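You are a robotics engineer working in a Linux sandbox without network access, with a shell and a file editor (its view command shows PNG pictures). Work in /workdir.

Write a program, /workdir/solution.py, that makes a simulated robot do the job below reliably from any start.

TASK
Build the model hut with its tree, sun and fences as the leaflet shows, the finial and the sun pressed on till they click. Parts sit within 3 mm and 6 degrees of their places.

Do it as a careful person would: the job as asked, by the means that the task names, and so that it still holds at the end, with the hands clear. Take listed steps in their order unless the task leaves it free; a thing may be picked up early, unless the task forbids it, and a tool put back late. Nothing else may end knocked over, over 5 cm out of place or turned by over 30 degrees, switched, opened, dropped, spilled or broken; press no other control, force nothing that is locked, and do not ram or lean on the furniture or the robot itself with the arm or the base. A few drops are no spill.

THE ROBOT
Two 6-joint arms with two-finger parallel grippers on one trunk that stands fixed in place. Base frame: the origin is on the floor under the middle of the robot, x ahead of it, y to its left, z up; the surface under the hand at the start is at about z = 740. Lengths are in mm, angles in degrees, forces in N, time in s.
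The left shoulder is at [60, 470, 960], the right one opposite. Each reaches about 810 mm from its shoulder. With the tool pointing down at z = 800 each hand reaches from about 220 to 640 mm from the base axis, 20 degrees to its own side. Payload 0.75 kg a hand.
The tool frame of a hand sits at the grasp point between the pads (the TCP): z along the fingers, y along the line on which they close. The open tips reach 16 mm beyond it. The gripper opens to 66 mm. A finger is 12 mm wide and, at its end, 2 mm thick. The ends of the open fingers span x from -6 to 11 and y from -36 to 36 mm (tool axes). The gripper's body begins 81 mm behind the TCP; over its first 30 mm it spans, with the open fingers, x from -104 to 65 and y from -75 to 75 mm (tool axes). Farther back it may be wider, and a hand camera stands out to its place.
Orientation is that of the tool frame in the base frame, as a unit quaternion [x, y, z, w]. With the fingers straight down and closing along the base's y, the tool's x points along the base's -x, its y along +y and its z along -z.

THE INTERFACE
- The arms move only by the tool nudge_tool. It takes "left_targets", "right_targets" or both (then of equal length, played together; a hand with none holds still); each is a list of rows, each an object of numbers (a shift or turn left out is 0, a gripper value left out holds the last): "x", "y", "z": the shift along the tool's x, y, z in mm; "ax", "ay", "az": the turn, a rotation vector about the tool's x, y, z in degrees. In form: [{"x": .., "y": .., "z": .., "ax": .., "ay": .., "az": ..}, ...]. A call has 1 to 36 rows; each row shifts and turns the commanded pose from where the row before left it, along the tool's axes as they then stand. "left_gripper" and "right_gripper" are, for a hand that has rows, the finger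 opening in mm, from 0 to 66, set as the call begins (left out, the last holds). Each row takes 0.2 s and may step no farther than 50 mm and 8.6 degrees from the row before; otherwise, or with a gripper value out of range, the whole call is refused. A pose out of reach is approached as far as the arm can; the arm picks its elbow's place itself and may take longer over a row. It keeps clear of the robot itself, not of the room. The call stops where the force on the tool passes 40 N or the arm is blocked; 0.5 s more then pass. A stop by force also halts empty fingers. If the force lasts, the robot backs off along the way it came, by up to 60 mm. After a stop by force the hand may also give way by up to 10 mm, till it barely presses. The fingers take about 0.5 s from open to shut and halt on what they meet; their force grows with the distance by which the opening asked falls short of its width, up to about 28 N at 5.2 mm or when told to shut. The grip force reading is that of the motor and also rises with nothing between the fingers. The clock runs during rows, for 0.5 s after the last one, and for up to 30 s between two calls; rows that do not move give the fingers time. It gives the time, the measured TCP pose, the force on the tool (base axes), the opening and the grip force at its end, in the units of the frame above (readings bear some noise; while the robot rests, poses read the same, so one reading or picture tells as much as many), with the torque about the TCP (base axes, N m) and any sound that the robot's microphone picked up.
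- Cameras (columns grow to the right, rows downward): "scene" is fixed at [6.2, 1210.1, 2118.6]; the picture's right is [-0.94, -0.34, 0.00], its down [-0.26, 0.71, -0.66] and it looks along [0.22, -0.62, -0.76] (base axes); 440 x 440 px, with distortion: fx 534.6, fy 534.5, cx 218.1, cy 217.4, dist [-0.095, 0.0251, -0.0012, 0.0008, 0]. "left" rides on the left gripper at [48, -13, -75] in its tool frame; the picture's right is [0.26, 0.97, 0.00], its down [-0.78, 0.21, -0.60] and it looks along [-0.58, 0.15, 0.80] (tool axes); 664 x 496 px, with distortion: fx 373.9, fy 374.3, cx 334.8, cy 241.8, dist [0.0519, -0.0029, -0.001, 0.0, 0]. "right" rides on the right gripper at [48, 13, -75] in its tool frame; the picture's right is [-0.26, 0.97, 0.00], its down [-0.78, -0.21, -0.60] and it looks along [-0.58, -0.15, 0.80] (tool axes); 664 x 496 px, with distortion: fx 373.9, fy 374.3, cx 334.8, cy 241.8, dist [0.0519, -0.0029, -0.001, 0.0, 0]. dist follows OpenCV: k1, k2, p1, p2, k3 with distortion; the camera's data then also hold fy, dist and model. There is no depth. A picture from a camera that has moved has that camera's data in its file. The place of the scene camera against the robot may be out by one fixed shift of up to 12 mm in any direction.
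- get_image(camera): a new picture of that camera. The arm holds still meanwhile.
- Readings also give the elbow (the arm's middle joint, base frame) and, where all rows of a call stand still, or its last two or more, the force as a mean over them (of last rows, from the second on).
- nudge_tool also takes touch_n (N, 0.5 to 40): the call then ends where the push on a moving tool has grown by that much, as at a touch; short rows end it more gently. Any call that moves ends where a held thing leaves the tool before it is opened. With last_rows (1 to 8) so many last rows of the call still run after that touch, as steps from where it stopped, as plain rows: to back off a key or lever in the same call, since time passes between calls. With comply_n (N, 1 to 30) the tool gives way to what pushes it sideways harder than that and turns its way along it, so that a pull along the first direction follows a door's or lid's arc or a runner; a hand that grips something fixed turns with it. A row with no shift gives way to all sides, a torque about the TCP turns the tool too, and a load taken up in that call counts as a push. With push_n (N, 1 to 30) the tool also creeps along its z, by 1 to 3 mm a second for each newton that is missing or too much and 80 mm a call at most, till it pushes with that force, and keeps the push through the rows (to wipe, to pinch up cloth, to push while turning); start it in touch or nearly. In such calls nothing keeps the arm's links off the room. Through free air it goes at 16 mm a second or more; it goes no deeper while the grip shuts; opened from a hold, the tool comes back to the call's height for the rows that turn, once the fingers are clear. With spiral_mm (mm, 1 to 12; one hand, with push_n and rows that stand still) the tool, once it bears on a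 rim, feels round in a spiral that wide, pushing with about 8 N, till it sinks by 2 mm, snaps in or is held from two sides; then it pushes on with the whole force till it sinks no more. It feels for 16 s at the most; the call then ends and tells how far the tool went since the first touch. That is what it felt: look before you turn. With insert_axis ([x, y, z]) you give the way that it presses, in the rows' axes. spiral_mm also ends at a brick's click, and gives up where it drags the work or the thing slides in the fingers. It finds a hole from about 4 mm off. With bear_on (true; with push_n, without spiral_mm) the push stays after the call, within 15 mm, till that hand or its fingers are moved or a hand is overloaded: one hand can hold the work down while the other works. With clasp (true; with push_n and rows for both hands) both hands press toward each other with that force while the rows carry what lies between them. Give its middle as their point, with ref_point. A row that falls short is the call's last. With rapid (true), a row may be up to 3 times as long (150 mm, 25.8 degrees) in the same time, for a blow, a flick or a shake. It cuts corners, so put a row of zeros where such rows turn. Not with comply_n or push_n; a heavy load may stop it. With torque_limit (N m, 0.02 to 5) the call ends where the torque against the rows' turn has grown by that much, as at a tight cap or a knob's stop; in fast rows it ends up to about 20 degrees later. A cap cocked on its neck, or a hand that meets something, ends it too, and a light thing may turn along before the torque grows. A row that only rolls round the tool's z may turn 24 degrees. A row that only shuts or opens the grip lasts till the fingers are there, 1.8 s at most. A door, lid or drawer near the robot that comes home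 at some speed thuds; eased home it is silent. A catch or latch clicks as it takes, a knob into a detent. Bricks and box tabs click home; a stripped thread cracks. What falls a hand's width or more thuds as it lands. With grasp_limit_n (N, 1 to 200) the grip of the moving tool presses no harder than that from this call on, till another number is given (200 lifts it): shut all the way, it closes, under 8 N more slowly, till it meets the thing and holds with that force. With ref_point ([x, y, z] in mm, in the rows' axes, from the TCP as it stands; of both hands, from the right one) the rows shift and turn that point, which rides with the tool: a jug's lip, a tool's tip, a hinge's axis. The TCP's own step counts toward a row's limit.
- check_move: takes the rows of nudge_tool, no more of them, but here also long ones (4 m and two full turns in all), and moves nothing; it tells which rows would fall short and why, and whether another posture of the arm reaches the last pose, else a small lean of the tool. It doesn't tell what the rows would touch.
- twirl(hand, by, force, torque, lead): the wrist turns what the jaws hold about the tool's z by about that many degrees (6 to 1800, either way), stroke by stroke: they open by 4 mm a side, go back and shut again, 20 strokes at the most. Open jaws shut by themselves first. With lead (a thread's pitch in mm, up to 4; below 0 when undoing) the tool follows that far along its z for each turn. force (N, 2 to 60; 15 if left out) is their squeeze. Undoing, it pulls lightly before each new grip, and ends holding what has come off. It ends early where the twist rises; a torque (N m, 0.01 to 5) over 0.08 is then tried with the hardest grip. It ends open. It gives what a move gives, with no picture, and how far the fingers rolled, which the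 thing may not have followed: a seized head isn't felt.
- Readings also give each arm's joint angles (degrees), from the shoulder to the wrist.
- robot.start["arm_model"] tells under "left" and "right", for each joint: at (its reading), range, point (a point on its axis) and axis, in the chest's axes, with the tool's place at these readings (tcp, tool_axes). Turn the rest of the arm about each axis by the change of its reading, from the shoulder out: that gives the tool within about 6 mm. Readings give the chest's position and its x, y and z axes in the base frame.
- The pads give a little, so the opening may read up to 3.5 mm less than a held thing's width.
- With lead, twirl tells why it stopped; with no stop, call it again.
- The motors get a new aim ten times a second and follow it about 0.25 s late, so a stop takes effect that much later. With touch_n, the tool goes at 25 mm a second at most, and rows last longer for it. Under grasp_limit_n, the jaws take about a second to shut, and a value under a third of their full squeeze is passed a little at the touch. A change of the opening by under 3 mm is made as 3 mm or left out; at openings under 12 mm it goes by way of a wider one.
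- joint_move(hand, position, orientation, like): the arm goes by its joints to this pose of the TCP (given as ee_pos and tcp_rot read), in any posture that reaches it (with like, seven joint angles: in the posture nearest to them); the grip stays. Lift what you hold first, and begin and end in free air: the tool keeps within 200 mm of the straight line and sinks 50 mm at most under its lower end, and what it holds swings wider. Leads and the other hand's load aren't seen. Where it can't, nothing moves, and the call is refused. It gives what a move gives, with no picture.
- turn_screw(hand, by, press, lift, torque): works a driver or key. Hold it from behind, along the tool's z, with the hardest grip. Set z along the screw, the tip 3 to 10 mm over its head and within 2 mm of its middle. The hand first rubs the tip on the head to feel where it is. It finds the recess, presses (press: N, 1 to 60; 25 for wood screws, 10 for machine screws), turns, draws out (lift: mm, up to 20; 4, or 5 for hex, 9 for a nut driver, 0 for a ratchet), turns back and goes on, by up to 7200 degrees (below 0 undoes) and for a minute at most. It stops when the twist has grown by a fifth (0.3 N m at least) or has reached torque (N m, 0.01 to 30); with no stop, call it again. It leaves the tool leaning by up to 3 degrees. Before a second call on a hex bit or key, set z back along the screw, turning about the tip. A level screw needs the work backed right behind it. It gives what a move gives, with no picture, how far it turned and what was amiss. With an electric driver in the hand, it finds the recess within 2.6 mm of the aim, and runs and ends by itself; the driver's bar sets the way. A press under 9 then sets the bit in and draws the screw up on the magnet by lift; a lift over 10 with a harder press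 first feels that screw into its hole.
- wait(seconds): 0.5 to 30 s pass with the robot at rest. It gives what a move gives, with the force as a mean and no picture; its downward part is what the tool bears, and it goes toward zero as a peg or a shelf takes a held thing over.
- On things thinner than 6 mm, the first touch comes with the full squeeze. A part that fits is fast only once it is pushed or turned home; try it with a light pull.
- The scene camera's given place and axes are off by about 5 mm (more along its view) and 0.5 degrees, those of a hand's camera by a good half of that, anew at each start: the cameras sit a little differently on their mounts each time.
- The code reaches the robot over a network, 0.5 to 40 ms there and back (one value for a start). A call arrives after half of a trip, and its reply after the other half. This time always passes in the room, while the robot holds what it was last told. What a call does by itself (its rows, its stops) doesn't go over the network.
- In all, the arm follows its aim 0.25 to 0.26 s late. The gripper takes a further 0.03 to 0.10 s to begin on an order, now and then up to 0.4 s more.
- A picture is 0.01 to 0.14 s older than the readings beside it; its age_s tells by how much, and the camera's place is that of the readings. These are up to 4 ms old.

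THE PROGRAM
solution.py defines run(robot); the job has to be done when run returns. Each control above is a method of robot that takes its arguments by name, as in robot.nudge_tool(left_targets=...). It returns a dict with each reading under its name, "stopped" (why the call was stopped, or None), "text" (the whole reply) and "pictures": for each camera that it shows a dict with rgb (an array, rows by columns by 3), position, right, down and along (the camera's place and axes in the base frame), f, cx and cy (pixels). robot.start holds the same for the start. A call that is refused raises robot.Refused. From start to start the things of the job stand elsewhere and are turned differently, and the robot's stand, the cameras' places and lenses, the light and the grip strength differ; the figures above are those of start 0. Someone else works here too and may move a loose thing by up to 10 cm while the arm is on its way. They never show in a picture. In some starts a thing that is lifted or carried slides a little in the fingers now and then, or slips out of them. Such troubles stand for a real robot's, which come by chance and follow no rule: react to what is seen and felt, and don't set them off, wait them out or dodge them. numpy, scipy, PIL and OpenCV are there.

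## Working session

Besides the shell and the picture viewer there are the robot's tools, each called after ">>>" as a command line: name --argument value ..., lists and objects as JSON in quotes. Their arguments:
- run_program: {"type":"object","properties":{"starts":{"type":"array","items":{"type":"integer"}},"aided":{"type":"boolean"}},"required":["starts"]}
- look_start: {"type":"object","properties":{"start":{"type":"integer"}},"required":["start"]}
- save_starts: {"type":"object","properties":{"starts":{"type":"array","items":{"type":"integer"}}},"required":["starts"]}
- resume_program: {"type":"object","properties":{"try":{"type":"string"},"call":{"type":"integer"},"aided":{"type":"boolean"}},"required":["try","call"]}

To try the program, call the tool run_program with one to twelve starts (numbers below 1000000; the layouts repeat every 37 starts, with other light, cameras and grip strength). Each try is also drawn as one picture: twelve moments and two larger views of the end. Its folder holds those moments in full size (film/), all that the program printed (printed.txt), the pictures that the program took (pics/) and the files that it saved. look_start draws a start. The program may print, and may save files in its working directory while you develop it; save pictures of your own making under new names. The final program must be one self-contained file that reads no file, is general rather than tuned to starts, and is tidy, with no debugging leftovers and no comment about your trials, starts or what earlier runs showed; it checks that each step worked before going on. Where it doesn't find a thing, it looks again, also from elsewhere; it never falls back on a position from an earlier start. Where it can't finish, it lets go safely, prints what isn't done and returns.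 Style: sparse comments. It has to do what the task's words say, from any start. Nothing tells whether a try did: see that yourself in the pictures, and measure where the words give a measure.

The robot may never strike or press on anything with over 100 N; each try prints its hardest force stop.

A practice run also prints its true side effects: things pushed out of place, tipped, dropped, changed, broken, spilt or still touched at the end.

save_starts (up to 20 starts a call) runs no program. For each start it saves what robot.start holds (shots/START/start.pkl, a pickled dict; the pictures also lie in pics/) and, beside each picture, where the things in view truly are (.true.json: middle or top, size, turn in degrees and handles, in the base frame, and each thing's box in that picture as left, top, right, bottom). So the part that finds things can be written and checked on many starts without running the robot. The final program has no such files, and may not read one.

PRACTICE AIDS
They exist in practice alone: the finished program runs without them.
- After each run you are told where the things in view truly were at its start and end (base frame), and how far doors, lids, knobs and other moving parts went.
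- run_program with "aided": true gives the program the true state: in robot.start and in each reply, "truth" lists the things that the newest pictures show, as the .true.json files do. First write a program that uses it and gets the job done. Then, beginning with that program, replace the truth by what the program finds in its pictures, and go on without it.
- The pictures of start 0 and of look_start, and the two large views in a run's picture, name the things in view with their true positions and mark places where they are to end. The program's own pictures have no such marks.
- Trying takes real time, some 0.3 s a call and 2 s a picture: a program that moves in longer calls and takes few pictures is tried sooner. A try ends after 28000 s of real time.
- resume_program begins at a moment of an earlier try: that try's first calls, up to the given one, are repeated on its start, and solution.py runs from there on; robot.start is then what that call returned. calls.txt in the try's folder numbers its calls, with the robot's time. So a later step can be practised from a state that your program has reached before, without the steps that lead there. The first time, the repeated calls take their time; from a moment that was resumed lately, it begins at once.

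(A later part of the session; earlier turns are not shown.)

```bash
cd /workdir && ls && wc -l src/* && cat dev/b.sh && cat src/a_geom.py src/b_parts.py
```

```text
__pycache__
dev
pics
runs
shots
solution.py
src
start0
v
   234 src/a_geom.py
   132 src/b_parts.py
   248 src/c_arm.py
   407 src/d_vision.py
   140 src/d_weigh.py
   186 src/e_plan.py
   153 src/e_site.py
   124 src/f_look.py
   123 src/g_hand.py
   166 src/h_mate.py
    30 src/i_job.py
    14 src/t_all.py
    41 src/t_ins.py
    32 src/t_insp.py
    17 src/t_micro.py
    33 src/t_survey.py
    87 src/z_debug.py
  2167 total
#!/bin/sh
cd /workdir; cat src/[a-s]_*.py src/z_debug.py src/$1 > solution.py; python -m py_compile solution.py && echo built
"""Builds the model hut. Lengths in mm, angles in degrees, poses as 4 x 4 matrices."""
import itertools
import math

import cv2
import numpy as np
from scipy.spatial import ConvexHull, cKDTree

DEG = math.pi / 180
EYE = np.eye(4)
UP = np.array([0.0, 0.0, 1.0])
DOWN = np.diag([-1.0, 1.0, -1.0])
TABLE = 740.0


class Trouble(Exception):
    pass


# ---------------------------------------------------------------- geometry

def rot(v):
    return cv2.Rodrigues(np.asarray(v, float) * DEG)[0]


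def rotvec(R):
    return cv2.Rodrigues(np.ascontiguousarray(R))[0].ravel() / DEG


def rx(a):
    return rot((a, 0, 0))


def ry(a):
    return rot((0, a, 0))


def rz(a):
    return rot((0, 0, a))


def frame(p=(0, 0, 0), R=None):
    T = EYE.copy()
    T[:3, 3] = p
    if R is not None:
        T[:3, :3] = R
    return T


def turn(R):
    return frame(R=R)


def inv(T):
    return frame(-T[:3, :3].T @ T[:3, 3], T[:3, :3].T)


def twist(v):
    return frame(v[:3], rot(v[3:]))


def untwist(T):
    return np.r_[T[:3, 3], rotvec(T[:3, :3])]


def carry(T, P):
    return np.asarray(P, float) @ T[:3, :3].T + T[:3, 3]


def raised(T, dz):
    return frame((0, 0, dz)) @ T


def blend(A, B, w):
    return A @ twist(w * untwist(inv(A) @ B))


def adjoint(T):
    x, y, z = T[:3, 3] * DEG
    A = np.zeros((6, 6))
    A[:3, :3] = A[3:, 3:] = T[:3, :3]
    A[:3, 3:] = np.array([[0, -z, y], [z, 0, -x], [-y, x, 0]]) @ T[:3, :3]
    return A


def norm(v):
    return np.linalg.norm(v, axis=-1)


def unit(v):
    return v / (np.linalg.norm(v, axis=-1, keepdims=True) + 1e-12)


def angle(a, b):
    return math.acos(np.clip(unit(a) @ unit(b), -1, 1)) / DEG


def heading(v):
    return math.atan2(v[1], v[0]) / DEG


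def wrap(a):
    return (a + 180) % 360 - 180


def swing(a, b):
    """The shortest rotation that takes direction a to direction b."""
    axis = np.cross(a, b)
    if norm(axis) < 1e-6:
        axis = np.cross(a, (0.6, 0.8, 0.01))
    return rot(unit(axis) * angle(a, b))


def rect(w, h, x=0, y=0):
    return np.array([[-w, -h], [w, -h], [w, h], [-w, h]]) / 2 + (x, y)


def span(x0, x1, y0, y1):
    return rect(x1 - x0, y1 - y0, (x0 + x1) / 2, (y0 + y1) / 2)


def circle(r, x=0, y=0, n=40):
    a = np.arange(n) * 2 * np.pi / n
    return np.c_[np.cos(a), np.sin(a)] * r + (x, y)


def level(poly, z):
    return np.c_[poly, np.full(len(poly), z)]


SMOOTH, CREASE, RIM = 0, 1, 2


class Shape:
    """Edges to look for in pictures, and convex blocks that hide and obstruct."""

    def __init__(self, colour, bevel=0.0):
        self.colour, self.bevel = colour, bevel
        self.edges = np.zeros((0, 14))
        self.blocks, self.corners = [], []
        self.cloud = np.zeros((0, 4))

    def add(self, A, B, N1, N2, kind, painted=True, T=EYE):
        n = len(A)
        N1, N2 = (np.broadcast_to(N, (n, 3)) @ T[:3, :3].T for N in (N1, N2))
        A, B = carry(T, A), carry(T, B)
        cuts = np.ceil(norm(B - A) / 40).astype(int)
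        i = np.repeat(np.arange(n), cuts)
        k = np.arange(len(i)) - np.repeat(np.cumsum(cuts) - cuts, cuts)
        step = (B - A)[i] / cuts[i, None]
        start = A[i] + k[:, None] * step
        rows = np.c_[start, start + step, N1[i], N2[i], np.broadcast_to(kind, n)[i], np.full(len(i), painted)]
        self.edges = np.vstack([self.edges, rows])
        return self

    def block(self, P):
        planes = np.unique(ConvexHull(P).equations.round(4), axis=0)
        middle = (P.min(0) + P.max(0)) / 2
        self.blocks.append((planes, middle, norm(P - middle).max()))
        self.corners.append(np.unique(P.round(2), axis=0))
        self.points = np.vstack(self.corners)
        self.middle = (self.points.min(0) + self.points.max(0)) / 2
        self.radius = norm(self.points - self.middle).max()
        grid = np.stack(np.meshgrid(*[np.linspace(a, b, int((b - a) / 14) + 2) for a, b in zip(P.min(0), P.max(0))]), -1).reshape(-1, 3)
        inside = (grid @ planes[:, :3].T + planes[:, 3]).max(1) < 0.1
        self.cloud = np.vstack([self.cloud, level(np.vstack([self.corners[-1], grid[inside]]), 0)])
        return self

    def outline(self, poly, z, up=1, hole=False, painted=True, T=EYE):
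        A = level(poly, z)
        B = np.roll(A, -1, 0)
        side = unit(np.cross(B - A, -UP if hole else UP))
        return self.add(A, B, up * UP, side, RIM if hole else CREASE, painted, T)

    def prism(self, poly, z0, z1, bottom=True, top=True, solid=True, T=EYE):
        if top:
            self.outline(poly, z1, T=T)
        if bottom:
            self.outline(poly, z0, -1, T=T)
        A, B = level(poly, z1), level(poly, z0)
        side = unit(np.cross(np.roll(A, -1, 0) - A, UP))
        before = np.roll(side, 1, 0)
        convex = np.cross(before, side)[:, 2] > 0
        self.add(A[convex], B[convex], before[convex], side[convex], CREASE, T=T)
        return self.block(carry(T, np.r_[A, B])) if solid else self

    def plate(self, outlines, pieces, thickness=6):
        """An upright plate; openings run clockwise, and the convex pieces make up its bulk."""
        upright = turn(rx(90))
        for poly in outlines:
            self.prism(np.array(poly, float), -thickness / 2, thickness / 2, solid=False, T=upright)
        for poly in pieces:
            self.block(carry(upright, np.r_[level(poly, -thickness / 2), level(poly, thickness / 2)]))
        return self

    def lathe(self, profile, sharp=(), painted=True):
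        profile = np.array(profile, float)
        n = 96 if profile[:, 0].max() > 40 else 48
        ring = circle(1, n=n)
        between = unit(ring + np.roll(ring, -1, 0))
        V = np.array([level(ring * r, z) for r, z in profile])
        slope = unit(np.diff(profile, axis=0))
        N = np.array([level(between * dz, -dr) for dr, dz in slope])
        for k in range(len(slope)):
            if abs(slope[k, 1]) > 1e-6:
                self.add(V[k], V[k + 1], N[k], np.roll(N[k], 1, 0), SMOOTH, painted)
            if k:
                self.add(V[k], np.roll(V[k], -1, 0), N[k], N[k - 1], CREASE if k in sharp else SMOOTH, painted)
        return self.block(V[:, ::n // 24].reshape(-1, 3))

    def hides(self, eye, P):
        out = np.zeros(len(P), bool)
        length = norm(P - eye)
        D = (P - eye) / length[:, None]
        for planes, middle, radius in self.blocks:
            t = D @ (middle - eye)
            i = np.flatnonzero(((middle - eye) @ (middle - eye) - t * t < radius ** 2) & (t - radius < length))
            if len(i):
                rate = D[i] @ planes[:, :3].T
                t = -(planes[:, :3] @ eye + planes[:, 3] + 0.3) / np.where(np.abs(rate) < 1e-9, 1e-9, rate)
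                enter, leave = np.where(rate < 0, t, -1e9).max(1), np.where(rate >= 0, t, 1e9).min(1)
                out[i] |= (enter < leave) & (enter < length[i] - 1) & (leave > 0)
        return out

    def distance(self, balls, within=40):
        """Least gap between the shape and balls given as rows of x, y, z, radius."""
        least = within
        for planes, middle, radius in self.blocks:
            near = balls[norm(balls[:, :3] - middle) - balls[:, 3] < radius + least]
            if len(near):
                least = min(least, ((near[:, :3] @ planes[:, :3].T + planes[:, 3]).max(1) - near[:, 3]).min())
        return least


# ---------------------------------------------------------------- the kit

HUT = np.array([-22.0, 18.0])
POLE_AT, TREE_AT = (-128, 72), (108, 40)


def cap(r, z0, z1, n=6):
    centre = (z1 ** 2 - r ** 2 - z0 ** 2) / (2 * (z1 - z0))
    radius = math.hypot(r, z0 - centre)
    a = np.linspace(math.asin((z0 - centre) / radius), np.pi / 2, n)
    return list(np.c_[radius * np.cos(a), centre + radius * np.sin(a)])


def peg(r, z0, z1, bevel=1.0):
    return [(r, z0), (r, z1 - bevel), (r - bevel, z1), (0, z1)]


def lawn_shape():
    shape = Shape('lawn').prism(rect(300, 200), -26, 0, bottom=False)
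    for a in (-1, 1):
        for b in (-1, 1):
            shape.outline(rect(20.8, 20.8, *(HUT + (42 * a, 42 * b))), 0, hole=True)
        shape.outline(rect(62.8, 6.8, HUT[0] + 56 * a, -80), 0, hole=True)
    shape.outline(circle(6.4, *POLE_AT), 0, hole=True).outline(circle(9.4, *TREE_AT), 0, hole=True)
    path = np.array([(21.3, -98.2), (12.7, -60.3), (10.3, -27.9)])
    return shape.outline(np.r_[path, path[::-1] * (-1, 1)] + (HUT[0], 0), 0.2)


def post_shape():
    h, g, d = 10, 3.6, 4.9
    outline = [(-h, -h), (-g, -h), (-g, -d), (g, -d), (g, -h), (h, -h), (h, -g), (d, -g), (d, g), (h, g), (h, h), (-h, h)]
    return Shape('brown', 0.4).prism(np.array(outline), 12, 82, bottom=False).prism(rect(2 * h, 2 * h), 0, 12, top=False)


def wall_shape(half=0, sill=0, lintel=0, w=36.4, h=69.3, t=6, bevel=1.0):
    outlines, pieces = [span(-w, w, 0, h)], [span(-w, w, lintel, h)]
    if half:
        pieces += [span(-w, -half, 0, h), span(half, w, 0, h)]
        opening = span(-half, half, sill, lintel)[[0, 3, 2, 1]]
        if sill:
            outlines.append(opening)
            pieces.append(span(-w, w, 0, sill))
        else:
            outlines = [np.r_[opening, outlines[0][[1, 2, 3, 0]]]]
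    return Shape('yellow', bevel).plate(outlines, pieces, t)


def fence_shape():
    pickets = [np.array([(5.5, 14), (5.5, 39.5), (0, 45), (-5.5, 39.5), (-5.5, 14)]) + (x, 0) for x in (25.5, 8.5, -8.5, -25.5)]
    outline = np.vstack([[(-31, 0), (31, 0)], np.vstack(pickets)[1:-1]])
    return Shape('white', 0.3).plate([outline], pickets + [span(-31, 31, 0, 14), span(-31, 31, 29, 34)])


def turned(colour, profile, sharp=(), bore=0):
    shape = Shape(colour).lathe(profile, sharp)
    return shape.outline(circle(bore), 0, -1, hole=True) if bore else shape


class Kind:
    """turns: how many ways round it looks the same (0 for all); holds: height, direction and width of each grip;
    seen: the support that a picture must give it; hollow: only its hole tells which way up it lies."""

    def __init__(self, name, shape, turns, holds=(), seen=0.55, hollow=False):
        self.name, self.shape, self.turns, self.holds, self.seen, self.hollow = name, shape, turns, holds, seen, hollow
        self.spins = [turn(rz(a)) for a in range(0, 360, 360 // turns if turns else 15)]


LEAFLET = Shape('white').block(np.vstack([level(rect(200, 440, 98), 0), level(rect(50, 440, 173), 262)]))
WALL_HOLDS = [(52, 0, 6), (60, 0, 6)]
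LAWN = Kind('lawn', lawn_shape(), 1, seen=0.72)
TRAY = Kind('tray', Shape('wood').prism(rect(300, 250), -18, 0, bottom=False), 2)
POST = Kind('post', post_shape(), 1, [(z, a, 20) for z in (50, 62, 72) for a in (0, 90, 180, 270)])
PLAIN_WALL = Kind('plain wall', wall_shape(), 2, WALL_HOLDS)
DOOR_WALL = Kind('door wall', wall_shape(12, 0, 41.5), 2, WALL_HOLDS[1:])
WINDOW_WALL = Kind('window wall', wall_shape(13.2, 20.6, 48.2), 2, WALL_HOLDS[1:])
FENCE = Kind('fence', fence_shape(), 2, [(30, 0, 6, x) for x in (-8.5, 8.5)] + [(35, 0, 6, x) for x in (-25.5, 25.5)] + [(31, 90, 62)])
LARGE_ROOF = Kind('large roof', turned('red', [(0, 0), (76, 0), (71.4, 20.5), (0, 20.5)], (1, 2)).lathe(peg(18.4, 20.5, 36.5), (2,))
                  .lathe([(0, -7.5), (38.5, -7.5), (38.5, 0)], (1,)),
                  0, [(34.5, 0, 37)])
MEDIUM_ROOF = Kind('medium roof', turned('red', [(0, 0), (70.1, 0), (70.6, 1.3), (52.4, 22.8), (0, 22.8)], (1, 3), 18.7)
                   .lathe(peg(11.65, 22.8, 37.1), (2,)), 0, [(35, 0, 23)])
SMALL_ROOF = Kind('small roof', turned('red', [(0, 0), (51.2, 0), (51.5, 1), (47.1, 5), (40.5, 10), (32.3, 14), (23, 17), (10, 19.5), (0, 20)], (1,), 12.4)
                  .lathe(peg(6.2, 19.5, 34.9), (2,)), 0, [(33, 0, 12)])
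FINIAL = Kind('finial', turned('cream', [(0, 0), (10.8, 0), (12, 0.9), (12, 13.9), (7.6, 22), (0, 27)], (1,), 6.7),
              0, [(12, 0, 24)], hollow=True)
POLE = Kind('pole', turned('blue', [(0, 0), (5.4, 0), (6, 0.6), (6, 139), (0, 139)], (3,)).lathe(peg(3.5, 139, 151), painted=False),
            0, [(70, 0, 12), (95, 0, 12), (120, 0, 12)])
TRUNK = Kind('trunk', turned('brown', [(0, 0), (8.4, 0), (9, 0.6), (9, 74.2), (0, 74.2)], (3,)).lathe(peg(5, 74.2, 111), painted=False),
             0, [(55, 0, 18), (65, 0, 18)])
LARGE_CROWN = Kind('large crown', turned('leaf', [(0, 0), (24.6, 0), (26.4, 5), (27.4, 10), (27.6, 14), (27.3, 18), (26.6, 22), (0, 22)], (1, 6), 5.4)
                   .outline(circle(5.35), 22, hole=True), 0, [(14, 0, 55)])
SMALL_CROWN = Kind('small crown', turned('leaf', [(0, 0)] + cap(20.2, 0, 27.3, 12), (1,), 5.4), 0, [(12, 0, 41)], hollow=True)
SUN = Kind('sun', turned('orange', [(0, 0)] + cap(10.5, 0, 30.3, 14), (1,), 3.9), 0, [(13.3, 0, 34)], hollow=True)

# Where the kit's trays keep each part: kind, tray, place on the tray, yaw.
PACKING = ([(POST, 'left', (-108, y, -10), 0) for y in (-84, -28, 28, 84)]
           + [(PLAIN_WALL, 'left', (105, y, -10), 90) for y in (-55, 55)]
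           + [(DOOR_WALL, 'left', (30, 55, -10), 90), (WINDOW_WALL, 'left', (30, -55, -10), 90)]
           + [(FENCE, 'left', (-42, y, -10), 90) for y in (-55, 55)]
           + [(POLE, 'left', (67.5, 0, -12), 0), (SUN, 'left', (-4, 0, 0), 0),
              (LARGE_ROOF, 'right', (74.6, 46.6, 0), 0), (MEDIUM_ROOF, 'right', (-79.9, 54.6, 0), 0),
              (SMALL_ROOF, 'right', (-97.4, -73.4, 0), 0), (FINIAL, 'right', (-7.6, -51.7, 0), 0),
              (TRUNK, 'right', (-7.6, -99.9, -12), 0), (LARGE_CROWN, 'right', (50.5, -87.9, 0), 0),
              (SMALL_CROWN, 'right', (110, -88, 0), 0)])




class Seat:
    """A part's place on the lawn. depth: how far it slides in; on: the seats that carry it;
    half and tilt: the half size of the face that goes first, and how to tip it along x and y so that one corner leads."""

    def __init__(self, kind, at, z, yaw, depth, half, tilt, on=()):
        self.kind, self.T, self.depth, self.on = kind, frame((*at, z), rz(yaw)), depth, on
        self.half, self.tilt = np.broadcast_to(half, 2), np.broadcast_to(tilt, 2)
        self.over_peg = len(on) == 1
        self.clicks = kind in (FINIAL, SUN)


# In the order of the leaflet's steps.
SEATS = ([Seat(POST, HUT + at, -12, yaw, 12, 10, 7) for at, yaw in (((-42, 42), 0), ((42, 42), -90), ((-42, -42), 90), ((42, -42), 180))]
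         + [Seat(kind, HUT + at, 0, yaw, 70, (36.4, 3), (3.5, 0), on) for kind, at, yaw, on in (
             (PLAIN_WALL, (0, 42), 0, (0, 1)), (PLAIN_WALL, (-42, 0), 90, (0, 2)),
             (DOOR_WALL, (0, -42), 0, (2, 3)), (WINDOW_WALL, (42, 0), 90, (1, 3)))]
         + [Seat(LARGE_ROOF, HUT, 70, 0, 6.8, 38.5, 0, (4, 5, 6, 7)),
            Seat(MEDIUM_ROOF, HUT, 90.5, 0, 16, 18.4, 0, (8,)),
            Seat(SMALL_ROOF, HUT, 113.3, 0, 14.3, 11.7, 0, (9,)),
            Seat(FINIAL, HUT, 133.3, 0, 14.9, 6.2, 0, (10,)),
            Seat(POLE, POLE_AT, -12, 0, 12, 6, 10), Seat(TRUNK, TREE_AT, -12, 0, 12, 9, 9),
            Seat(LARGE_CROWN, TREE_AT, 62.2, 0, 36.8, 5, 0, (13,)), Seat(SMALL_CROWN, TREE_AT, 84.2, 0, 14.8, 5, 0, (13,)),
            Seat(SUN, POLE_AT, 127, 0, 12, 3.5, 0, (12,))]
         + [Seat(FENCE, (HUT[0] + x, -80), -10, 0, 10, (31, 3), (2.5, 12)) for x in (56, -56)])
```

```bash
cd /workdir && cat src/c_arm.py src/d_vision.py
```

```text
# ---------------------------------------------------------------- arms

LINKS = [((0, 0, 0), 2), ((0, 0, 0), 1), ((59.55, 0, 300), 1), ((0, 0, 300), 2), ((0, 0, 0), 1), ((0, 0, 0), 2)]
HAND_LENGTH = 199.75
JOINT_LOW = np.array([-150, -60, 18, -165, 12, -171])
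JOINT_HIGH = np.array([150, 67, 165, 165, 121, 171])
STRETCH = 594
# Friction lets a joint rest anywhere in a band round its command.
BAND = np.array([0.33, 2.0, 0.85, 0.28, 0.45, 0.33])
BAND_MIDDLE = np.array([0, 0.5, 0, 0, 0.15, 0])
STIFFNESS = np.array([150, 265, 227, 78, 37, 10]) * DEG
OFFSET, SAG, BASE, TIP, DRIFT, MOUNT = (slice(*s) for s in ((0, 6), (6, 10), (10, 16), (16, 22), (22, 28), (28, 34)))
ARM_SIGMA = np.r_[[2.5] * 6, 0.1, 0.2, 0.8, 0.8, [6] * 3, [0.5] * 3, [0.4] * 3, [0.2] * 3,
                  [0.3] * 3, [0.1] * 3, [2.6] * 3, [0.35] * 3]
FINGER_TIP = 16.41


def chain(shoulder, q):
    T, out = frame(shoulder), []
    for (offset, axis), a in zip(LINKS, q):
        c, s = math.cos(a * DEG), math.sin(a * DEG)
        T = T @ frame(offset, ((c, -s, 0), (s, c, 0), (0, 0, 1)) if axis == 2 else ((c, 0, s), (0, 1, 0), (-s, 0, c)))
        out.append(T)
    return out + [T @ frame((0, 0, HAND_LENGTH))]


def solve(shoulder, T):
    x, y, z = T[:3, 3] - HAND_LENGTH * T[:3, 2] - shoulder
    r = math.hypot(x, y)
    bend = math.acos(min(1, max(-1, (r * r + z * z - 305.85 ** 2 - 300 ** 2) / (2 * 305.85 * 300))))
    lean = math.atan2(r, z) - math.atan2(300 * math.sin(bend), 305.85 + 300 * math.cos(bend))
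    waist = math.atan2(y, x)
    c, s, cp, sp = math.cos(waist), math.sin(waist), math.cos(lean + bend), math.sin(lean + bend)
    W = np.array([[c * cp, s * cp, -sp], [-s, c, 0], [c * sp, s * sp, cp]]) @ T[:3, :3]
    wrist = math.atan2(W[1, 2], W[0, 2]), math.acos(min(1, max(-1, W[2, 2]))), math.atan2(W[2, 1], -W[2, 0])
    return np.array([waist, lean, bend, *wrist]) / DEG + (0, -11.227, 11.227, 0, 0, 0)


def joint_twists(links):
    axes = np.array([T[:3, axis] for T, (_, axis) in zip(links, LINKS)])
    return np.c_[np.cross([T[:3, 3] for T in links[:6]], axes) * DEG, axes].T


def weight_torques(links):
    masses = [(1.0, links[2][:3, 3], 1), (0.8, links[3][:3, 3], 2), (0.6, carry(links[6], (0, 0, -110)), 4)]
    J = joint_twists(links) / DEG
    return np.array([sum(-0.01 * m * (J[2, j] + np.cross(J[3:, j], p * DEG)[2]) for m, p, last in masses if j <= last)
                     for j in range(1, 5)])


def finger_section(depth):
    """Extent in x and y of a finger, measured from its pad, this far behind its tip."""
    knuckle = np.interp(depth, (42, 56, 72, 82), (0, 8, 5, 0))
    return (max(-1.35 - 0.359 * depth, -27), min(8.33 + 0.207 * depth + knuckle, 28), min(2.69 + 0.415 * depth, 24))


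def finger_shape(side):
    shape = Shape('black')

    def at(x, y, depth):
        return np.array([[x, side * y, FINGER_TIP - depth]])

    lines = [(at(9.16, 4.35, 4), at(15.78, 17.63, 36), (0.5, 0.5 * side, 0.7)),
             (at(6.8, 0, 0), at(0.15, 0, 0), (0, -0.7 * side, 0.7)),
             (at(-2.79, 0.4, 4), at(-22.89, 5.94, 60), (-0.7, -0.7 * side, 0))]
    facing = np.array([9, 0, -9])
    for A, B, outward in lines:
        shape.add(A, B, outward + facing, outward - facing, SMOOTH)
    for depths in ((-0.6, 42), (42, 56, 75)):
        corners = []
        for d in depths:
            x0, x1, thick = finger_section(d)
            corners += [at(x, y, d) for x in (x0 - 0.8, x1 + 0.8) for y in (0.1 * d - 0.2, thick + 0.8)]
        shape.block(np.vstack(corners))
    return shape


def finger_balls():
    balls = []
    for d in (1, 4, 8, 13, 19, 26, 34, 43, 53, 64, 76, 88):
        x0, x1, thick = finger_section(d)
        r = min(thick / 2, 5)
        for x in np.linspace(x0 + r, x1 - r, 3 if d < 30 else 5):
            balls += [(x, y, FINGER_TIP - d, r) for y in ((r,) if d < 10 else (r + 0.05 * d, thick - r))]
    return np.array(balls)


PALM = (Shape('black').block(np.vstack([level(rect(56, 160), z) for z in (-62, -200)]))
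        .block(np.vstack([level(rect(46, 50, 52), z) for z in (-60, -105)])))
FINGERS = {side: finger_shape(side) for side in (-1, 1)}
FINGER_BALLS = finger_balls()
BODY_BALLS = np.array([(x, y, z, 12) for x in (-13, 13) for y in np.linspace(-65, 65, 10) for z in (-92, -110)]
                      + [(54, y, -84, 15) for y in (-13, 13)] + [(34, 0, -94, 14), (-45, 0, -122, 20)]
                      + [(-82, y, z, 24) for y in (-10, 10) for z in (-112, -130)]
                      + [(0, 0, z, 38) for z in (-135, -165, -200)], float)


def hand_balls(gap):
    finger = FINGER_BALLS + (0, gap / 2, 0, 0)
    return np.vstack([finger, finger * (1, -1, 1, 1), BODY_BALLS])


def moved(T, balls):
    return np.c_[carry(T, balls[:, :3]), balls[:, 3]]


class Arm:
    """One arm: its readings, its command, and the model that turns readings into the true pose."""

    def __init__(self, side, robot, at):
        self.side, self.robot, self.at = side, robot, at
        self.sign = 1 if side == 'left' else -1
        self.shoulder = np.array([60.0, 470 * self.sign, 960])
        self.par = np.zeros(len(ARM_SIGMA))
        self.note(robot.start)
        self.command = self.reading
        self.mount = inv(self.reading) @ camera_pose(robot.start['pictures'][side])
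        self.band_middle, self.band_side = BAND_MIDDLE.copy(), np.zeros(6)
        self.seen_from, self.held, self.held_width, self.opening, self.other = self.q, None, 0, 66, None
        self.balance = np.ones(3, np.float32)

    def note(self, reply):
        x, y, z, w = unit(np.array(reply[self.side + '_tcp_rot'], float))
        self.reading = frame(reply[self.side + '_ee_pos'],
                             rot(unit(np.array([x, y, z])) * 2 * math.atan2(math.hypot(x, y, z), w) / DEG))
        self.q = solve(self.shoulder, self.reading)
        self.gap = reply[self.side + '_finger_gap']
        self.reply = reply

    def base(self):
        return frame(self.shoulder) @ twist(self.par[BASE]) @ frame(-self.shoulder)

    def error(self, q):
        load = weight_torques(chain(self.shoulder, q))
        return self.par[OFFSET] + np.r_[0, self.par[SAG] * load, 0], load

    def pose(self, q=None):
        q = self.q if q is None else q
        return self.base() @ chain(self.shoulder, q + self.error(q)[0])[6] @ twist(self.par[TIP] + self.par[DRIFT])

    def jacobian(self, size, q=None):
        q = self.q if q is None else q
        error, load = self.error(q)
        links = chain(self.shoulder, q + error)
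        J = np.zeros((6, len(self.par)))
        J[:, OFFSET] = adjoint(self.base()) @ joint_twists(links)
        J[:, SAG] = J[:, 1:5] * load
        J[:, BASE] = adjoint(frame(self.shoulder))
        J[:, TIP] = J[:, DRIFT] = adjoint(self.base() @ links[6])
        full = np.zeros((6, size))
        full[:, self.at] = J
        return full

    def eye(self):
        return self.mount @ twist(self.par[MOUNT])

    def joints(self, T, exact=True):
        """Joint readings that put the tool truly at T, or None where it is out of reach."""
        T = inv(self.base()) @ T @ inv(twist(self.par[TIP] + self.par[DRIFT]))
        if norm(T[:3, 3] - HAND_LENGTH * T[:3, 2] - self.shoulder) > STRETCH + 7 * exact:
            return None
        true = solve(self.shoulder, T)
        q = true - self.par[OFFSET]
        if exact:
            q = true - self.error(q)[0]
        return q if (q > JOINT_LOW - 2 * exact).all() and (q < JOINT_HIGH + 2 * exact).all() else None

    def balls(self, q=None, gap=None):
        q = self.q if q is None else q
        links = chain(self.shoulder, q + self.par[OFFSET])
        forearm = np.linspace(links[2][:3, 3], links[3][:3, 3], 6)
        return np.vstack([moved(self.base() @ links[6], hand_balls(self.gap if gap is None else gap)), level(forearm, 45)])

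    def shapes(self):
        T = self.pose()
        return [(FINGERS[side], T @ frame((0, side * self.gap / 2, 0))) for side in (-1, 1)] + [(PALM, T)]

    def send(self, poses, gap=None, rest=0, **options):
        rows, last = [], self.command
        for T in poses:
            step = untwist(inv(last) @ T)
            n = int(max(norm(step[:3]) / 49, norm(step[3:]) / 8.5)) + 1
            for A, B in itertools.pairwise([blend(last, T, k / n) for k in range(n + 1)]):
                rows.append(dict(zip(('x', 'y', 'z', 'ax', 'ay', 'az'), map(float, untwist(inv(A) @ B)))))
            last = T
        rows += [{'x': 0.0}] * rest
        if gap is not None:
            self.opening = options[self.side + '_gripper'] = float(np.clip(gap, 0, 66))
        for k in range(0, len(rows), 36):
            self.note(self.robot.nudge_tool(**{self.side + '_targets': rows[k:k + 36]}, **options))
            self.other.note(self.reply)
            if self.reply['stopped'] or 'out of reach' in self.reply['text']:
                self.command, self.band_side = self.reading, np.zeros(6)
                return False
        self.command = last
        return True

    def lead_for(self, force):
        """How far the commands must lead the joints for the tool to push with this force."""
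        links = chain(self.shoulder, self.q)
        return (adjoint(frame(-links[6][:3, 3])) @ joint_twists(links))[:3].T @ force / DEG / 1000 / STIFFNESS

    def follow(self, path, lead=None, **options):
        """Goes through joint positions, leading each joint across its friction band; lead is for moves in touch."""
        poses, q = [], self.q
        for target in path:
            self.band_side = np.clip(self.band_side + (target - q) / 0.06, -1, 1)
            q = target
            aim = q - self.band_middle + self.band_side * BAND / 2 + (0 if lead is None else lead)
            aim[2] = max(aim[2], 16)
            poses.append(chain(self.shoulder, aim)[6])
        done = self.send(poses, **options)
        if done and lead is None:
            self.band_middle = np.clip(self.band_middle + 0.7 * (self.q - q), BAND_MIDDLE - 2, BAND_MIDDLE + 2)
        return done

    def trace(self, poses, **options):
        path = [self.joints(T) for T in poses]
        if path[-1] is None:
            raise Trouble('out of reach')
        return self.follow([q for q in path if q is not None], **options)

    def line(self, T, step=12, **options):
        A = self.pose()
        way = untwist(inv(A) @ T)
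        n = int(max(norm(way[:3]) / step, norm(way[3:]) / 5)) + 1
        return self.trace([blend(A, T, k / n) for k in range(1, n + 1)], **options)

    def sweep(self, stations, **options):
        path, q = [], self.q
        for target in stations:
            way = untwist(inv(chain(self.shoulder, q)[6]) @ chain(self.shoulder, target)[6])
            pace = 28 if self.held else 36
            n = int(max(norm(way[:3]) / pace, norm(way[3:]) / 7, np.abs(target - q).max() / 7.5)) + 2
            shares = np.cumsum(np.r_[0.5, np.ones(n - 1), 0.4])
            path += [q + (target - q) * w for w in shares / shares[-1]]
            q = target
        return self.follow(path, **options)

    def grip(self, gap, rest=3):
        return self.send([], gap, rest)


def camera_pose(picture):
    U, _, V = np.linalg.svd(np.c_[picture['right'], picture['down'], picture['along']])
    return frame(picture['position'], U @ V)


# ---------------------------------------------------------------- pictures

# Hue from and to, saturation from and to, brightness from and to (the table being 1).
COLOURS = {'lawn': [(75, 113, 0.28, 1, 0.15, 9)], 'leaf': [(110, 160, 0.22, 1, 0.15, 9)], 'red': [(-12, 19, 0.22, 1, 0.4, 9)],
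           'brown': [(8, 29, 0.27, 0.9, 0.17, 1.6)], 'olive': [(0, 68, 0.25, 0.9, 0.15, 1.3)], 'orange': [(14, 34, 0.52, 1, 0.7, 9)],
           'wood': [(26, 60, 0.24, 0.58, 0.6, 9)], 'yellow': [(34, 66, 0.53, 1, 0.3, 9), (49, 66, 0.33, 1, 1.3, 9)],
           'blue': [(170, 222, 0.11, 0.7, 0.3, 9)], 'white': [(-60, 300, 0, 0.17, 1.15, 9)], 'pale': [(-60, 300, 0, 0.24, 0.6, 9)],
           'cream': [(20, 70, 0.05, 0.3, 1.0, 9)], 'black': [(-60, 300, 0, 0.4, 0, 0.62)]}
# The lawn's glow shifts the colour of what stands on it.
TINTED = {'brown': 'olive', 'white': 'pale'}


class Picture:
    def __init__(self, arm, data):
        self.arm, self.rgb, self.gap = arm, data['rgb'], arm.gap
        self.q = solve(arm.shoulder, camera_pose(data) @ inv(arm.mount))
        self.smooth = cv2.GaussianBlur(self.rgb.astype(np.float32), (0, 0), 0.6)
        self.focal = np.array([data['f'], data.get('fy', data['f'])])
        self.centre = np.array([data['cx'], data['cy']])
        self.distortion = np.array(data.get('dist', [0] * 5), float)
        self.size = np.array(self.rgb.shape[1::-1])
        self.hsv, self.masks = None, {}

    def pose(self):
        return self.arm.pose(self.q) @ self.arm.eye()

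    def pixels(self, P):
        z = np.maximum(P[:, 2], 1)
        x, y = P[:, 0] / z, P[:, 1] / z
        r2 = np.minimum(x * x + y * y, 2.5)
        k1, k2, p1, p2, _ = self.distortion
        k = 1 + r2 * (k1 + k2 * r2)
        return np.c_[x * k + 2 * p1 * x * y + p2 * (r2 + 2 * x * x),
                     y * k + p1 * (r2 + 2 * y * y) + 2 * p2 * x * y] * self.focal + self.centre

    def project(self, P):
        return self.pixels(carry(inv(self.pose()), P))

    def inside(self, uv, margin=4):
        return ((uv > margin) & (uv < self.size - 1 - margin)).all(1)

    def ground(self, uv, z):
        K = np.array([[self.focal[0], 0, self.centre[0]], [0, self.focal[1], self.centre[1]], [0, 0, 1]])
        flat = cv2.undistortPoints(np.asarray(uv, float).reshape(-1, 1, 2), K, self.distortion).reshape(-1, 2)
        T = self.pose()
        rays = level(flat, 1) @ T[:3, :3].T
        return T[:3, 3] + rays * ((z - T[2, 3]) / np.minimum(rays[:, 2], -1e-3))[:, None]

    def table_colour(self):
        uv = np.mgrid[4:self.size[0]:8, 4:self.size[1]:8].reshape(2, -1).T
        P, rgb = self.ground(uv, TABLE), self.smooth[uv[:, 1], uv[:, 0]]
        top = rgb.max(1)
        plain = (P[:, 0] > 320) & (P[:, 0] < 950) & (np.abs(P[:, 1]) < 680) & (top > 72) & (top < 225) & (np.ptp(rgb, axis=1) < 0.2 * top)
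        return rgb[plain]

    def mask(self, colour):
        if self.hsv is None:
            table = self.table_colour()
            grey = np.median(table[:, 1]) if len(table) > 150 else 130
            self.hsv = cv2.cvtColor(cv2.GaussianBlur(self.smooth, (0, 0), 0.6)
                                    / self.arm.balance / np.float32(np.clip(grey, 100, 190)), cv2.COLOR_RGB2HSV)
            self.hsv[..., 0] = (self.hsv[..., 0] + 60) % 360 - 60
        if colour not in self.masks:
            self.masks[colour] = np.max([cv2.inRange(self.hsv, box[::2].copy(), box[1::2].copy()) for box in np.array(COLOURS[colour], float)], 0) // 255
        return self.masks[colour]

    def outlines(self, shape, T):
        """The convex outline of each block of a shape, in pixels."""
        T = inv(self.pose()) @ T
        blocks = [carry(T, P) for P in shape.corners]
        return [cv2.convexHull(self.pixels(P[P[:, 2] > 10]).astype(np.float32))[:, 0] for P in blocks if (P[:, 2] > 10).sum() > 2]
< truncated lines 320-383 >
...    local = E[e, :3] + share[:, None] * (E[e, 3:6] - E[e, :3])
        both = E[e, 6:9] + E[e, 9:12]
        grazing = unit(np.cross(E[e, 3:6] - E[e, :3], inv(T)[:3, 3] - local))
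        outward = np.where(outline[e, None], grazing * np.sign((grazing * both).sum(1, keepdims=True)), unit(both))
        rounding = shape.bevel * (E[e, 12:13] == CREASE)
        local = local + rounding * (outward - 2 * both / np.maximum((both * both).sum(1, keepdims=True), 0.5))
        P = carry(T, local)
        uv = picture.pixels(P)
        keep = picture.inside(uv) & (local[:, 2] > floor) & ((length < 12) | (np.minimum(share, 1 - share) * length > 1.5))
        for screen, S in screens:
            if keep.any():
                back = inv(S)
                keep[keep] = ~screen.hides(back[:3, 3], carry(back, P[keep]))
        e, P, self.local, self.uv = e[keep], P[keep], local[keep], uv[keep]
        self.edge, self.share, self.scale = e, share[keep], picture.focal[0] / P[:, 2]
        self.kind, self.outline, self.painted = E[e, 12], outline[e], E[e, 13] > 0
        self.blur = np.where(self.outline | (self.kind == RIM), 0.08, 0.1 + 0.45 * shape.bevel) * self.scale
        gradient = np.stack([(picture.pixels(P + 0.01 * T[:3, k]) - self.uv) / 0.01 for k in range(3)], 2)
        along = unit(np.einsum('nij,nj->ni', gradient, E[e, 3:6] - E[e, :3]))
        normal = np.c_[along[:, 1], -along[:, 0]]
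        outward = np.where((self.kind == RIM)[:, None], E[e, 9:12], E[e, 6:9] + E[e, 9:12])
        self.normal = normal * np.where(np.einsum('ni,nij,nj->n', normal, gradient, outward) < 0, -1, 1)[:, None]
        pull = np.einsum('ni,nij->nj', self.normal, gradient)
        self.rows = np.c_[pull, np.cross(self.local, pull) * DEG]
        self.count = len(e)
        self.alone = np.ones(len(e), bool)

    def support(self, picture, colour):
        """How well the picture bears the marks out, from 0 to 1."""
        hit = np.abs(picture.sharp_edges(self, 3)) < np.maximum(1, 0.25 * self.scale + self.blur)
        inner, outer = ((self.uv + k * self.normal).round().astype(int).T[::-1] for k in (-2.5, 2.5))
        weight = np.where(self.outline | (self.kind == RIM), 1, 0.3) * np.where(self.alone, 1, 0.2)
        weight = weight * np.where(picture.mask('black')[tuple(outer)] & self.outline, 0.4, 1)
        paint = picture.mask(TINTED.get(colour, colour))[tuple(inner)][self.outline & self.painted]
        return np.average(hit, weights=weight) * (min(1, 0.3 + 1.4 * paint.mean()) if len(paint) > 8 else 1)


def single_out(all_marks):
    """Flags the marks that have another edge so near that the two could be mixed up."""
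    uv, normal, outline = (np.concatenate([getattr(m, name) for m in all_marks]) for name in ('uv', 'normal', 'outline'))
    owner = np.concatenate([np.full(m.count, k) for k, m in enumerate(all_marks)])
    pairs = cKDTree(uv).query_pairs(3.6, output_type='ndarray')
    i, j = np.r_[pairs, pairs[:, ::-1]].T
    beside = np.abs(((uv[j] - uv[i]) * normal[i]).sum(1)) > 0.9
    alone = np.ones(len(uv), bool)
    alone[i[(owner[i] != owner[j]) | (beside & (outline[j] | ~outline[i]))]] = False
    for k, marks in enumerate(all_marks):
        marks.alone = alone[owner == k]


# ---------------------------------------------------------------- the world

FLAT = np.array([1, 1, 0, 0, 0, 1.0])
MODEL_ERROR = np.diag(np.r_[[0.1] * 3, [0.06] * 3] ** 2)


class Body:
    def __init__(self, kind, at=None, parent=None, T=None):
        self.kind, self.shape, self.at, self.parent, self.T = kind, kind.shape, at, parent, T
        self.placed = self.sure = False

    def pose(self):
        return self.T if self.parent is None else self.parent.pose() @ self.T

    def jacobian(self, size):
        J = np.zeros((6, size)) if self.parent is None else self.parent.jacobian(size)
        if self.at:
            J[:, self.at] += adjoint(self.pose())
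        return J


class World:
    """A Kalman filter over the errors of both arms and the poses of all things, fed with edges from pictures."""

    def __init__(self, robot):
        n = len(ARM_SIGMA)
        self.arms = [Arm(side, robot, slice(k * n, (k + 1) * n)) for k, side in enumerate(('left', 'right'))]
        self.arms[0].other, self.arms[1].other = self.arms[1], self.arms[0]
        kinds = [LAWN, TRAY, TRAY] + [entry[0] for entry in PACKING]
        self.bodies = [Body(kind, slice(2 * n + 6 * k, 2 * n + 6 * k + 6)) for k, kind in enumerate(kinds)]
        self.lawn, self.parts = self.bodies[0], self.bodies[3:]
        self.trays = {'left': self.bodies[1], 'right': self.bodies[2]}
        self.size = 2 * n + 6 * len(kinds)
        self.cov = np.diag(np.r_[ARM_SIGMA, ARM_SIGMA, np.zeros(6 * len(kinds))] ** 2)
        self.leaflet = None

    def known(self):
        return [b for b in self.bodies if b.T is not None]

    def put(self, body, T, sigma, parent=None, axes=None):
        """Sets a body's pose afresh; sigma is about its own axes, or about those of the frame axes."""
        body.parent, body.T = parent, T if parent is None else inv(parent.pose()) @ T
        self.cov[body.at, :] = self.cov[:, body.at] = 0
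        self.loosen(body, sigma, axes)

    def loosen(self, body, sigma, axes=None):
        A = np.eye(6) if axes is None else adjoint(inv(body.pose()) @ axes)
        self.cov[body.at, body.at] += A @ np.diag(np.square(sigma)) @ A.T

    def spread(self, body, other=None):
        """Standard deviations of a body's pose in its own axes, against another body or arm."""
        J = body.jacobian(self.size) - (0 if other is None else other.jacobian(self.size))
        J = adjoint(inv(body.pose())) @ J
        return np.sqrt(np.maximum(np.diag(J @ self.cov @ J.T), 0))

    def save(self):
        return [a.par.copy() for a in self.arms], [(b.parent, b.T) for b in self.bodies], self.cov.copy()

    def restore(self, saved, shift=None):
        for arm, par in zip(self.arms, saved[0]):
            arm.par = par + (0 if shift is None else shift[arm.at])
        for body, (parent, T) in zip(self.bodies, saved[1]):
            body.parent, body.T = parent, T if shift is None or T is None else T @ twist(shift[body.at])
        self.cov = saved[2].copy()

    def drift(self, arm, q):
        keep = math.exp(-norm(q - arm.seen_from) / 30)
        at = slice(arm.at.start + DRIFT.start, arm.at.start + DRIFT.stop)
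        self.cov[at, :] *= keep
        self.cov[:, at] *= keep
        self.cov[at, at] += np.diag((1 - keep ** 2) * ARM_SIGMA[DRIFT] ** 2)
        arm.par[DRIFT] *= keep
        arm.seen_from = q

    def screens(self, picture):
        back = inv(picture.pose())
        return [(shape, back @ T) for shape, T in [(b.shape, b.pose()) for b in self.known()] + picture.arm.other.shapes()] + picture.fingers()

    def marks(self, picture, body, screens=None):
        screens = self.screens(picture) if screens is None else screens
        T = inv(picture.pose()) @ body.pose()
        direction = unit(carry(T, body.shape.middle))
        half = math.asin(min(1, body.shape.radius / norm(carry(T, body.shape.middle)))) / DEG
        near = []
        for shape, S in screens:
            middle = carry(S, shape.middle)
            if norm(middle) < shape.radius or angle(middle, direction) < half + math.asin(shape.radius / norm(middle)) / DEG:
                near.append((shape, S))
        sunk = -body.T[2, 3] if body.parent in self.bodies[:3] else 0
        return Marks(picture, body.shape, T, near if body.at else [], sunk + 3 if sunk > 5 else -np.inf)

    def sightings(self, picture, bodies):
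        arm = picture.arm
        camera = arm.jacobian(self.size, picture.q)
        camera[:, arm.at.start + MOUNT.start:arm.at.start + MOUNT.stop] = adjoint(picture.pose())
        screens = self.screens(picture)
        found = [(body, self.marks(picture, body, screens)) for body in bodies]
        found = [(body, marks) for body, marks in found if marks.count >= 10]
        if found:
            single_out([marks for _, marks in found])
        return [(body, marks, adjoint(inv(body.pose())) @ (body.jacobian(self.size) - camera)) for body, marks in found]

    def align(self, picture, bodies):
        saved, shift, gain = self.save(), np.zeros(self.size), np.eye(self.size)
        doubt = {}
        for body, marks, J in self.sightings(picture, bodies):
            doubt[body] = 3 * np.percentile(np.sqrt(np.abs((marks.rows @ (J @ self.cov @ J.T) * marks.rows).sum(1))), 80)
        widest = max(doubt.values(), default=0)
        for limit in (70, 20, 13, 9, 6, 4, 3, 2, 2):
            if not doubt or (widest < 9 if limit == 70 else limit > max(4, widest / 2)):
                continue
            terms = []
            for body, marks, J in self.sightings(picture, doubt):
                reach = max(2, min(limit, math.ceil(doubt[body])))
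                if reach <= 4:
                    offset = np.where(marks.alone, picture.sharp_edges(marks, reach), np.nan)
                elif limit == 70:
                    offset, reach = picture.colour_shift(marks, body.shape.colour, reach), max(5, reach / 2)
                else:
                    offset = picture.colour_edges(marks, body.shape.colour, reach)
                found = np.isfinite(offset)
                terms.append((marks.rows[found], offset[found] + marks.rows[found] @ (J @ shift), J, reach, marks.blur[found]))
            for scale in (1, 0.5, 0.25, 0.25):
                H, g = np.zeros((self.size, self.size)), np.zeros(self.size)
                for rows, offset, J, reach, blur in terms:
                    miss = (offset - rows @ (J @ shift)) / np.hypot(scale * reach, blur)
                    weight = 1 / (1 + miss ** 2) / (max(0.6, reach / 2.5) ** 2 + 4 * blur ** 2)
                    h = rows.T @ (rows * weight[:, None])
                    soften = np.linalg.inv(np.eye(6) + h @ MODEL_ERROR)
                    H += J.T @ soften @ h @ J
                    g += J.T @ soften @ rows.T @ (weight * offset)
                gain = np.eye(self.size) + saved[2] @ H
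                shift = np.linalg.solve(gain, saved[2] @ g)
            self.restore(saved, shift)
        cov = np.linalg.solve(gain, saved[2])
        self.cov = (cov + cov.T) / 2
        return {body: marks.support(picture, body.shape.colour) for body, marks, _ in self.sightings(picture, doubt)}

    def update(self, picture, bodies):
        """Fits the bodies to the picture, leaving out those that it does not bear out; gives each one's support."""
        self.drift(picture.arm, picture.q)
        self.drift(picture.arm.other, picture.arm.other.q)
        saved, bodies, support = self.save(), [b for b in bodies if b.T is not None], {}
        while bodies:
            result = self.align(picture, bodies)
            support.update(result)
            good = [b for b in result if result[b] >= b.kind.seen]
            if len(good) == len(result):
                break
            self.restore(saved)
            bodies = good
        return support

    def see_fingers(self, picture):
        arm = picture.arm
        now, arm.q = arm.q, picture.q
        fingers = [Body(Kind('finger', FINGERS[side], 1), None, arm, frame((0, side * picture.gap / 2, 0))) for side in (-1, 1)]
        saved = self.save()
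        good = min(self.align(picture, fingers).values(), default=0) > 0.85
        if not good:
            self.restore(saved)
        arm.q = now
        return good

    def attempt(self, picture, body, T, sigma, parent=None, axes=None):
        """Tries a guess at a body's pose against a picture; gives the support and the state that goes with it."""
        saved = self.save()
        self.put(body, T, sigma, parent, axes)
        support = self.align(picture, [body]).get(body, 0)
        result = self.save()
        self.restore(saved)
        return support, result

    def plan_view(self, pictures, z, colours):
        """Votes of the pictures over a 4 mm grid at height z: the sum of the weights of the colours seen there."""
        grid = np.mgrid[150:800:4, -800:800:4]
        P, votes, count = level(grid.reshape(2, -1).T, z), 0, 1e-3
        for picture in pictures:
            uv = picture.project(P).round().astype(int)
            inside = picture.inside(uv, 0)
            u, v = uv[inside].T
            vote, seen = np.zeros((2, len(P)))
            seen[inside] = 1 - picture.mask('black')[v, u]
            vote[inside] = sum(weight * picture.mask(colour)[v, u].astype(float) for colour, weight in colours.items()) - 1
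            votes, count = votes + vote * seen, count + seen
        return (votes / count).reshape(grid.shape[1:]).astype(np.float32), grid

    def best_place(self, pictures, z, colours, box, yaws, side=0, open_behind=False):
        """Where the box holds the most votes and has the fewest round it."""
        votes, grid = self.plan_view(pictures, z, colours)
        patch = np.mgrid[-248:249:4, -248:249:4].transpose(1, 2, 0)
        best = (-np.inf,)
        for yaw in yaws:
            local = patch @ rz(yaw)[:2, :2]
            outside = np.maximum(box[:2] - local, local - box[2:]).max(2)
            border = (outside < 24) & ((local[..., 0] < box[2]) | (not open_behind))
            template = np.where(outside < 0, 1, np.where(border, -1, 0)).astype(np.float32)
            score = cv2.filter2D(votes, -1, template, borderType=cv2.BORDER_CONSTANT) - 1e4 * (grid[1] * side < 0)
            at = np.unravel_index(score.argmax(), score.shape)
            best = max(best, (score[at], grid[0][at], grid[1][at], yaw))
        return frame((best[1], best[2], z), rz(best[3]))

    def find_board(self, body, pictures, z, colours, yaws, side=0):
        half = body.shape.points.max(0)[:2]
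        place = self.best_place(pictures, z, colours, np.r_[-half, half], yaws, side)
        guesses = [place @ turn(rz(half_turn)) for half_turn in ((0,) if side else (0, 180))]
        doubt = 8 + 3 * self.spread(Body(body.kind, None, pictures[0].arm, EYE))[3:].max()
        results = [self.attempt(picture, body, T, FLAT * (doubt, doubt, 0, 0, 0, 4)) for T in guesses for picture in pictures
                   if picture.inside(picture.project(T[None, :3, 3]), 20).all()]
        support, state = max(results, key=lambda r: r[0], default=(0, None))
        if support >= body.kind.seen:
            self.restore(state)
        return support >= body.kind.seen

    def find_lawn(self, pictures):
        return self.find_board(self.lawn, pictures, TABLE + 26, {'lawn': 2}, range(0, 180, 5))

    def find_tray(self, side, pictures):
        colours = {'wood': 2, 'yellow': 1.2, 'red': 1.2, 'leaf': 1.2, 'brown': 0.6}
        return self.find_board(self.trays[side], pictures, TABLE + 18, colours, range(-30, 31, 3), 1 if side == 'left' else -1)

    def find_leaflet(self, pictures):
        self.leaflet = LEAFLET, self.best_place(pictures, TABLE, {'white': 2}, np.array([0, -216, 24, 216]), range(-20, 21, 2), 0, True)
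```

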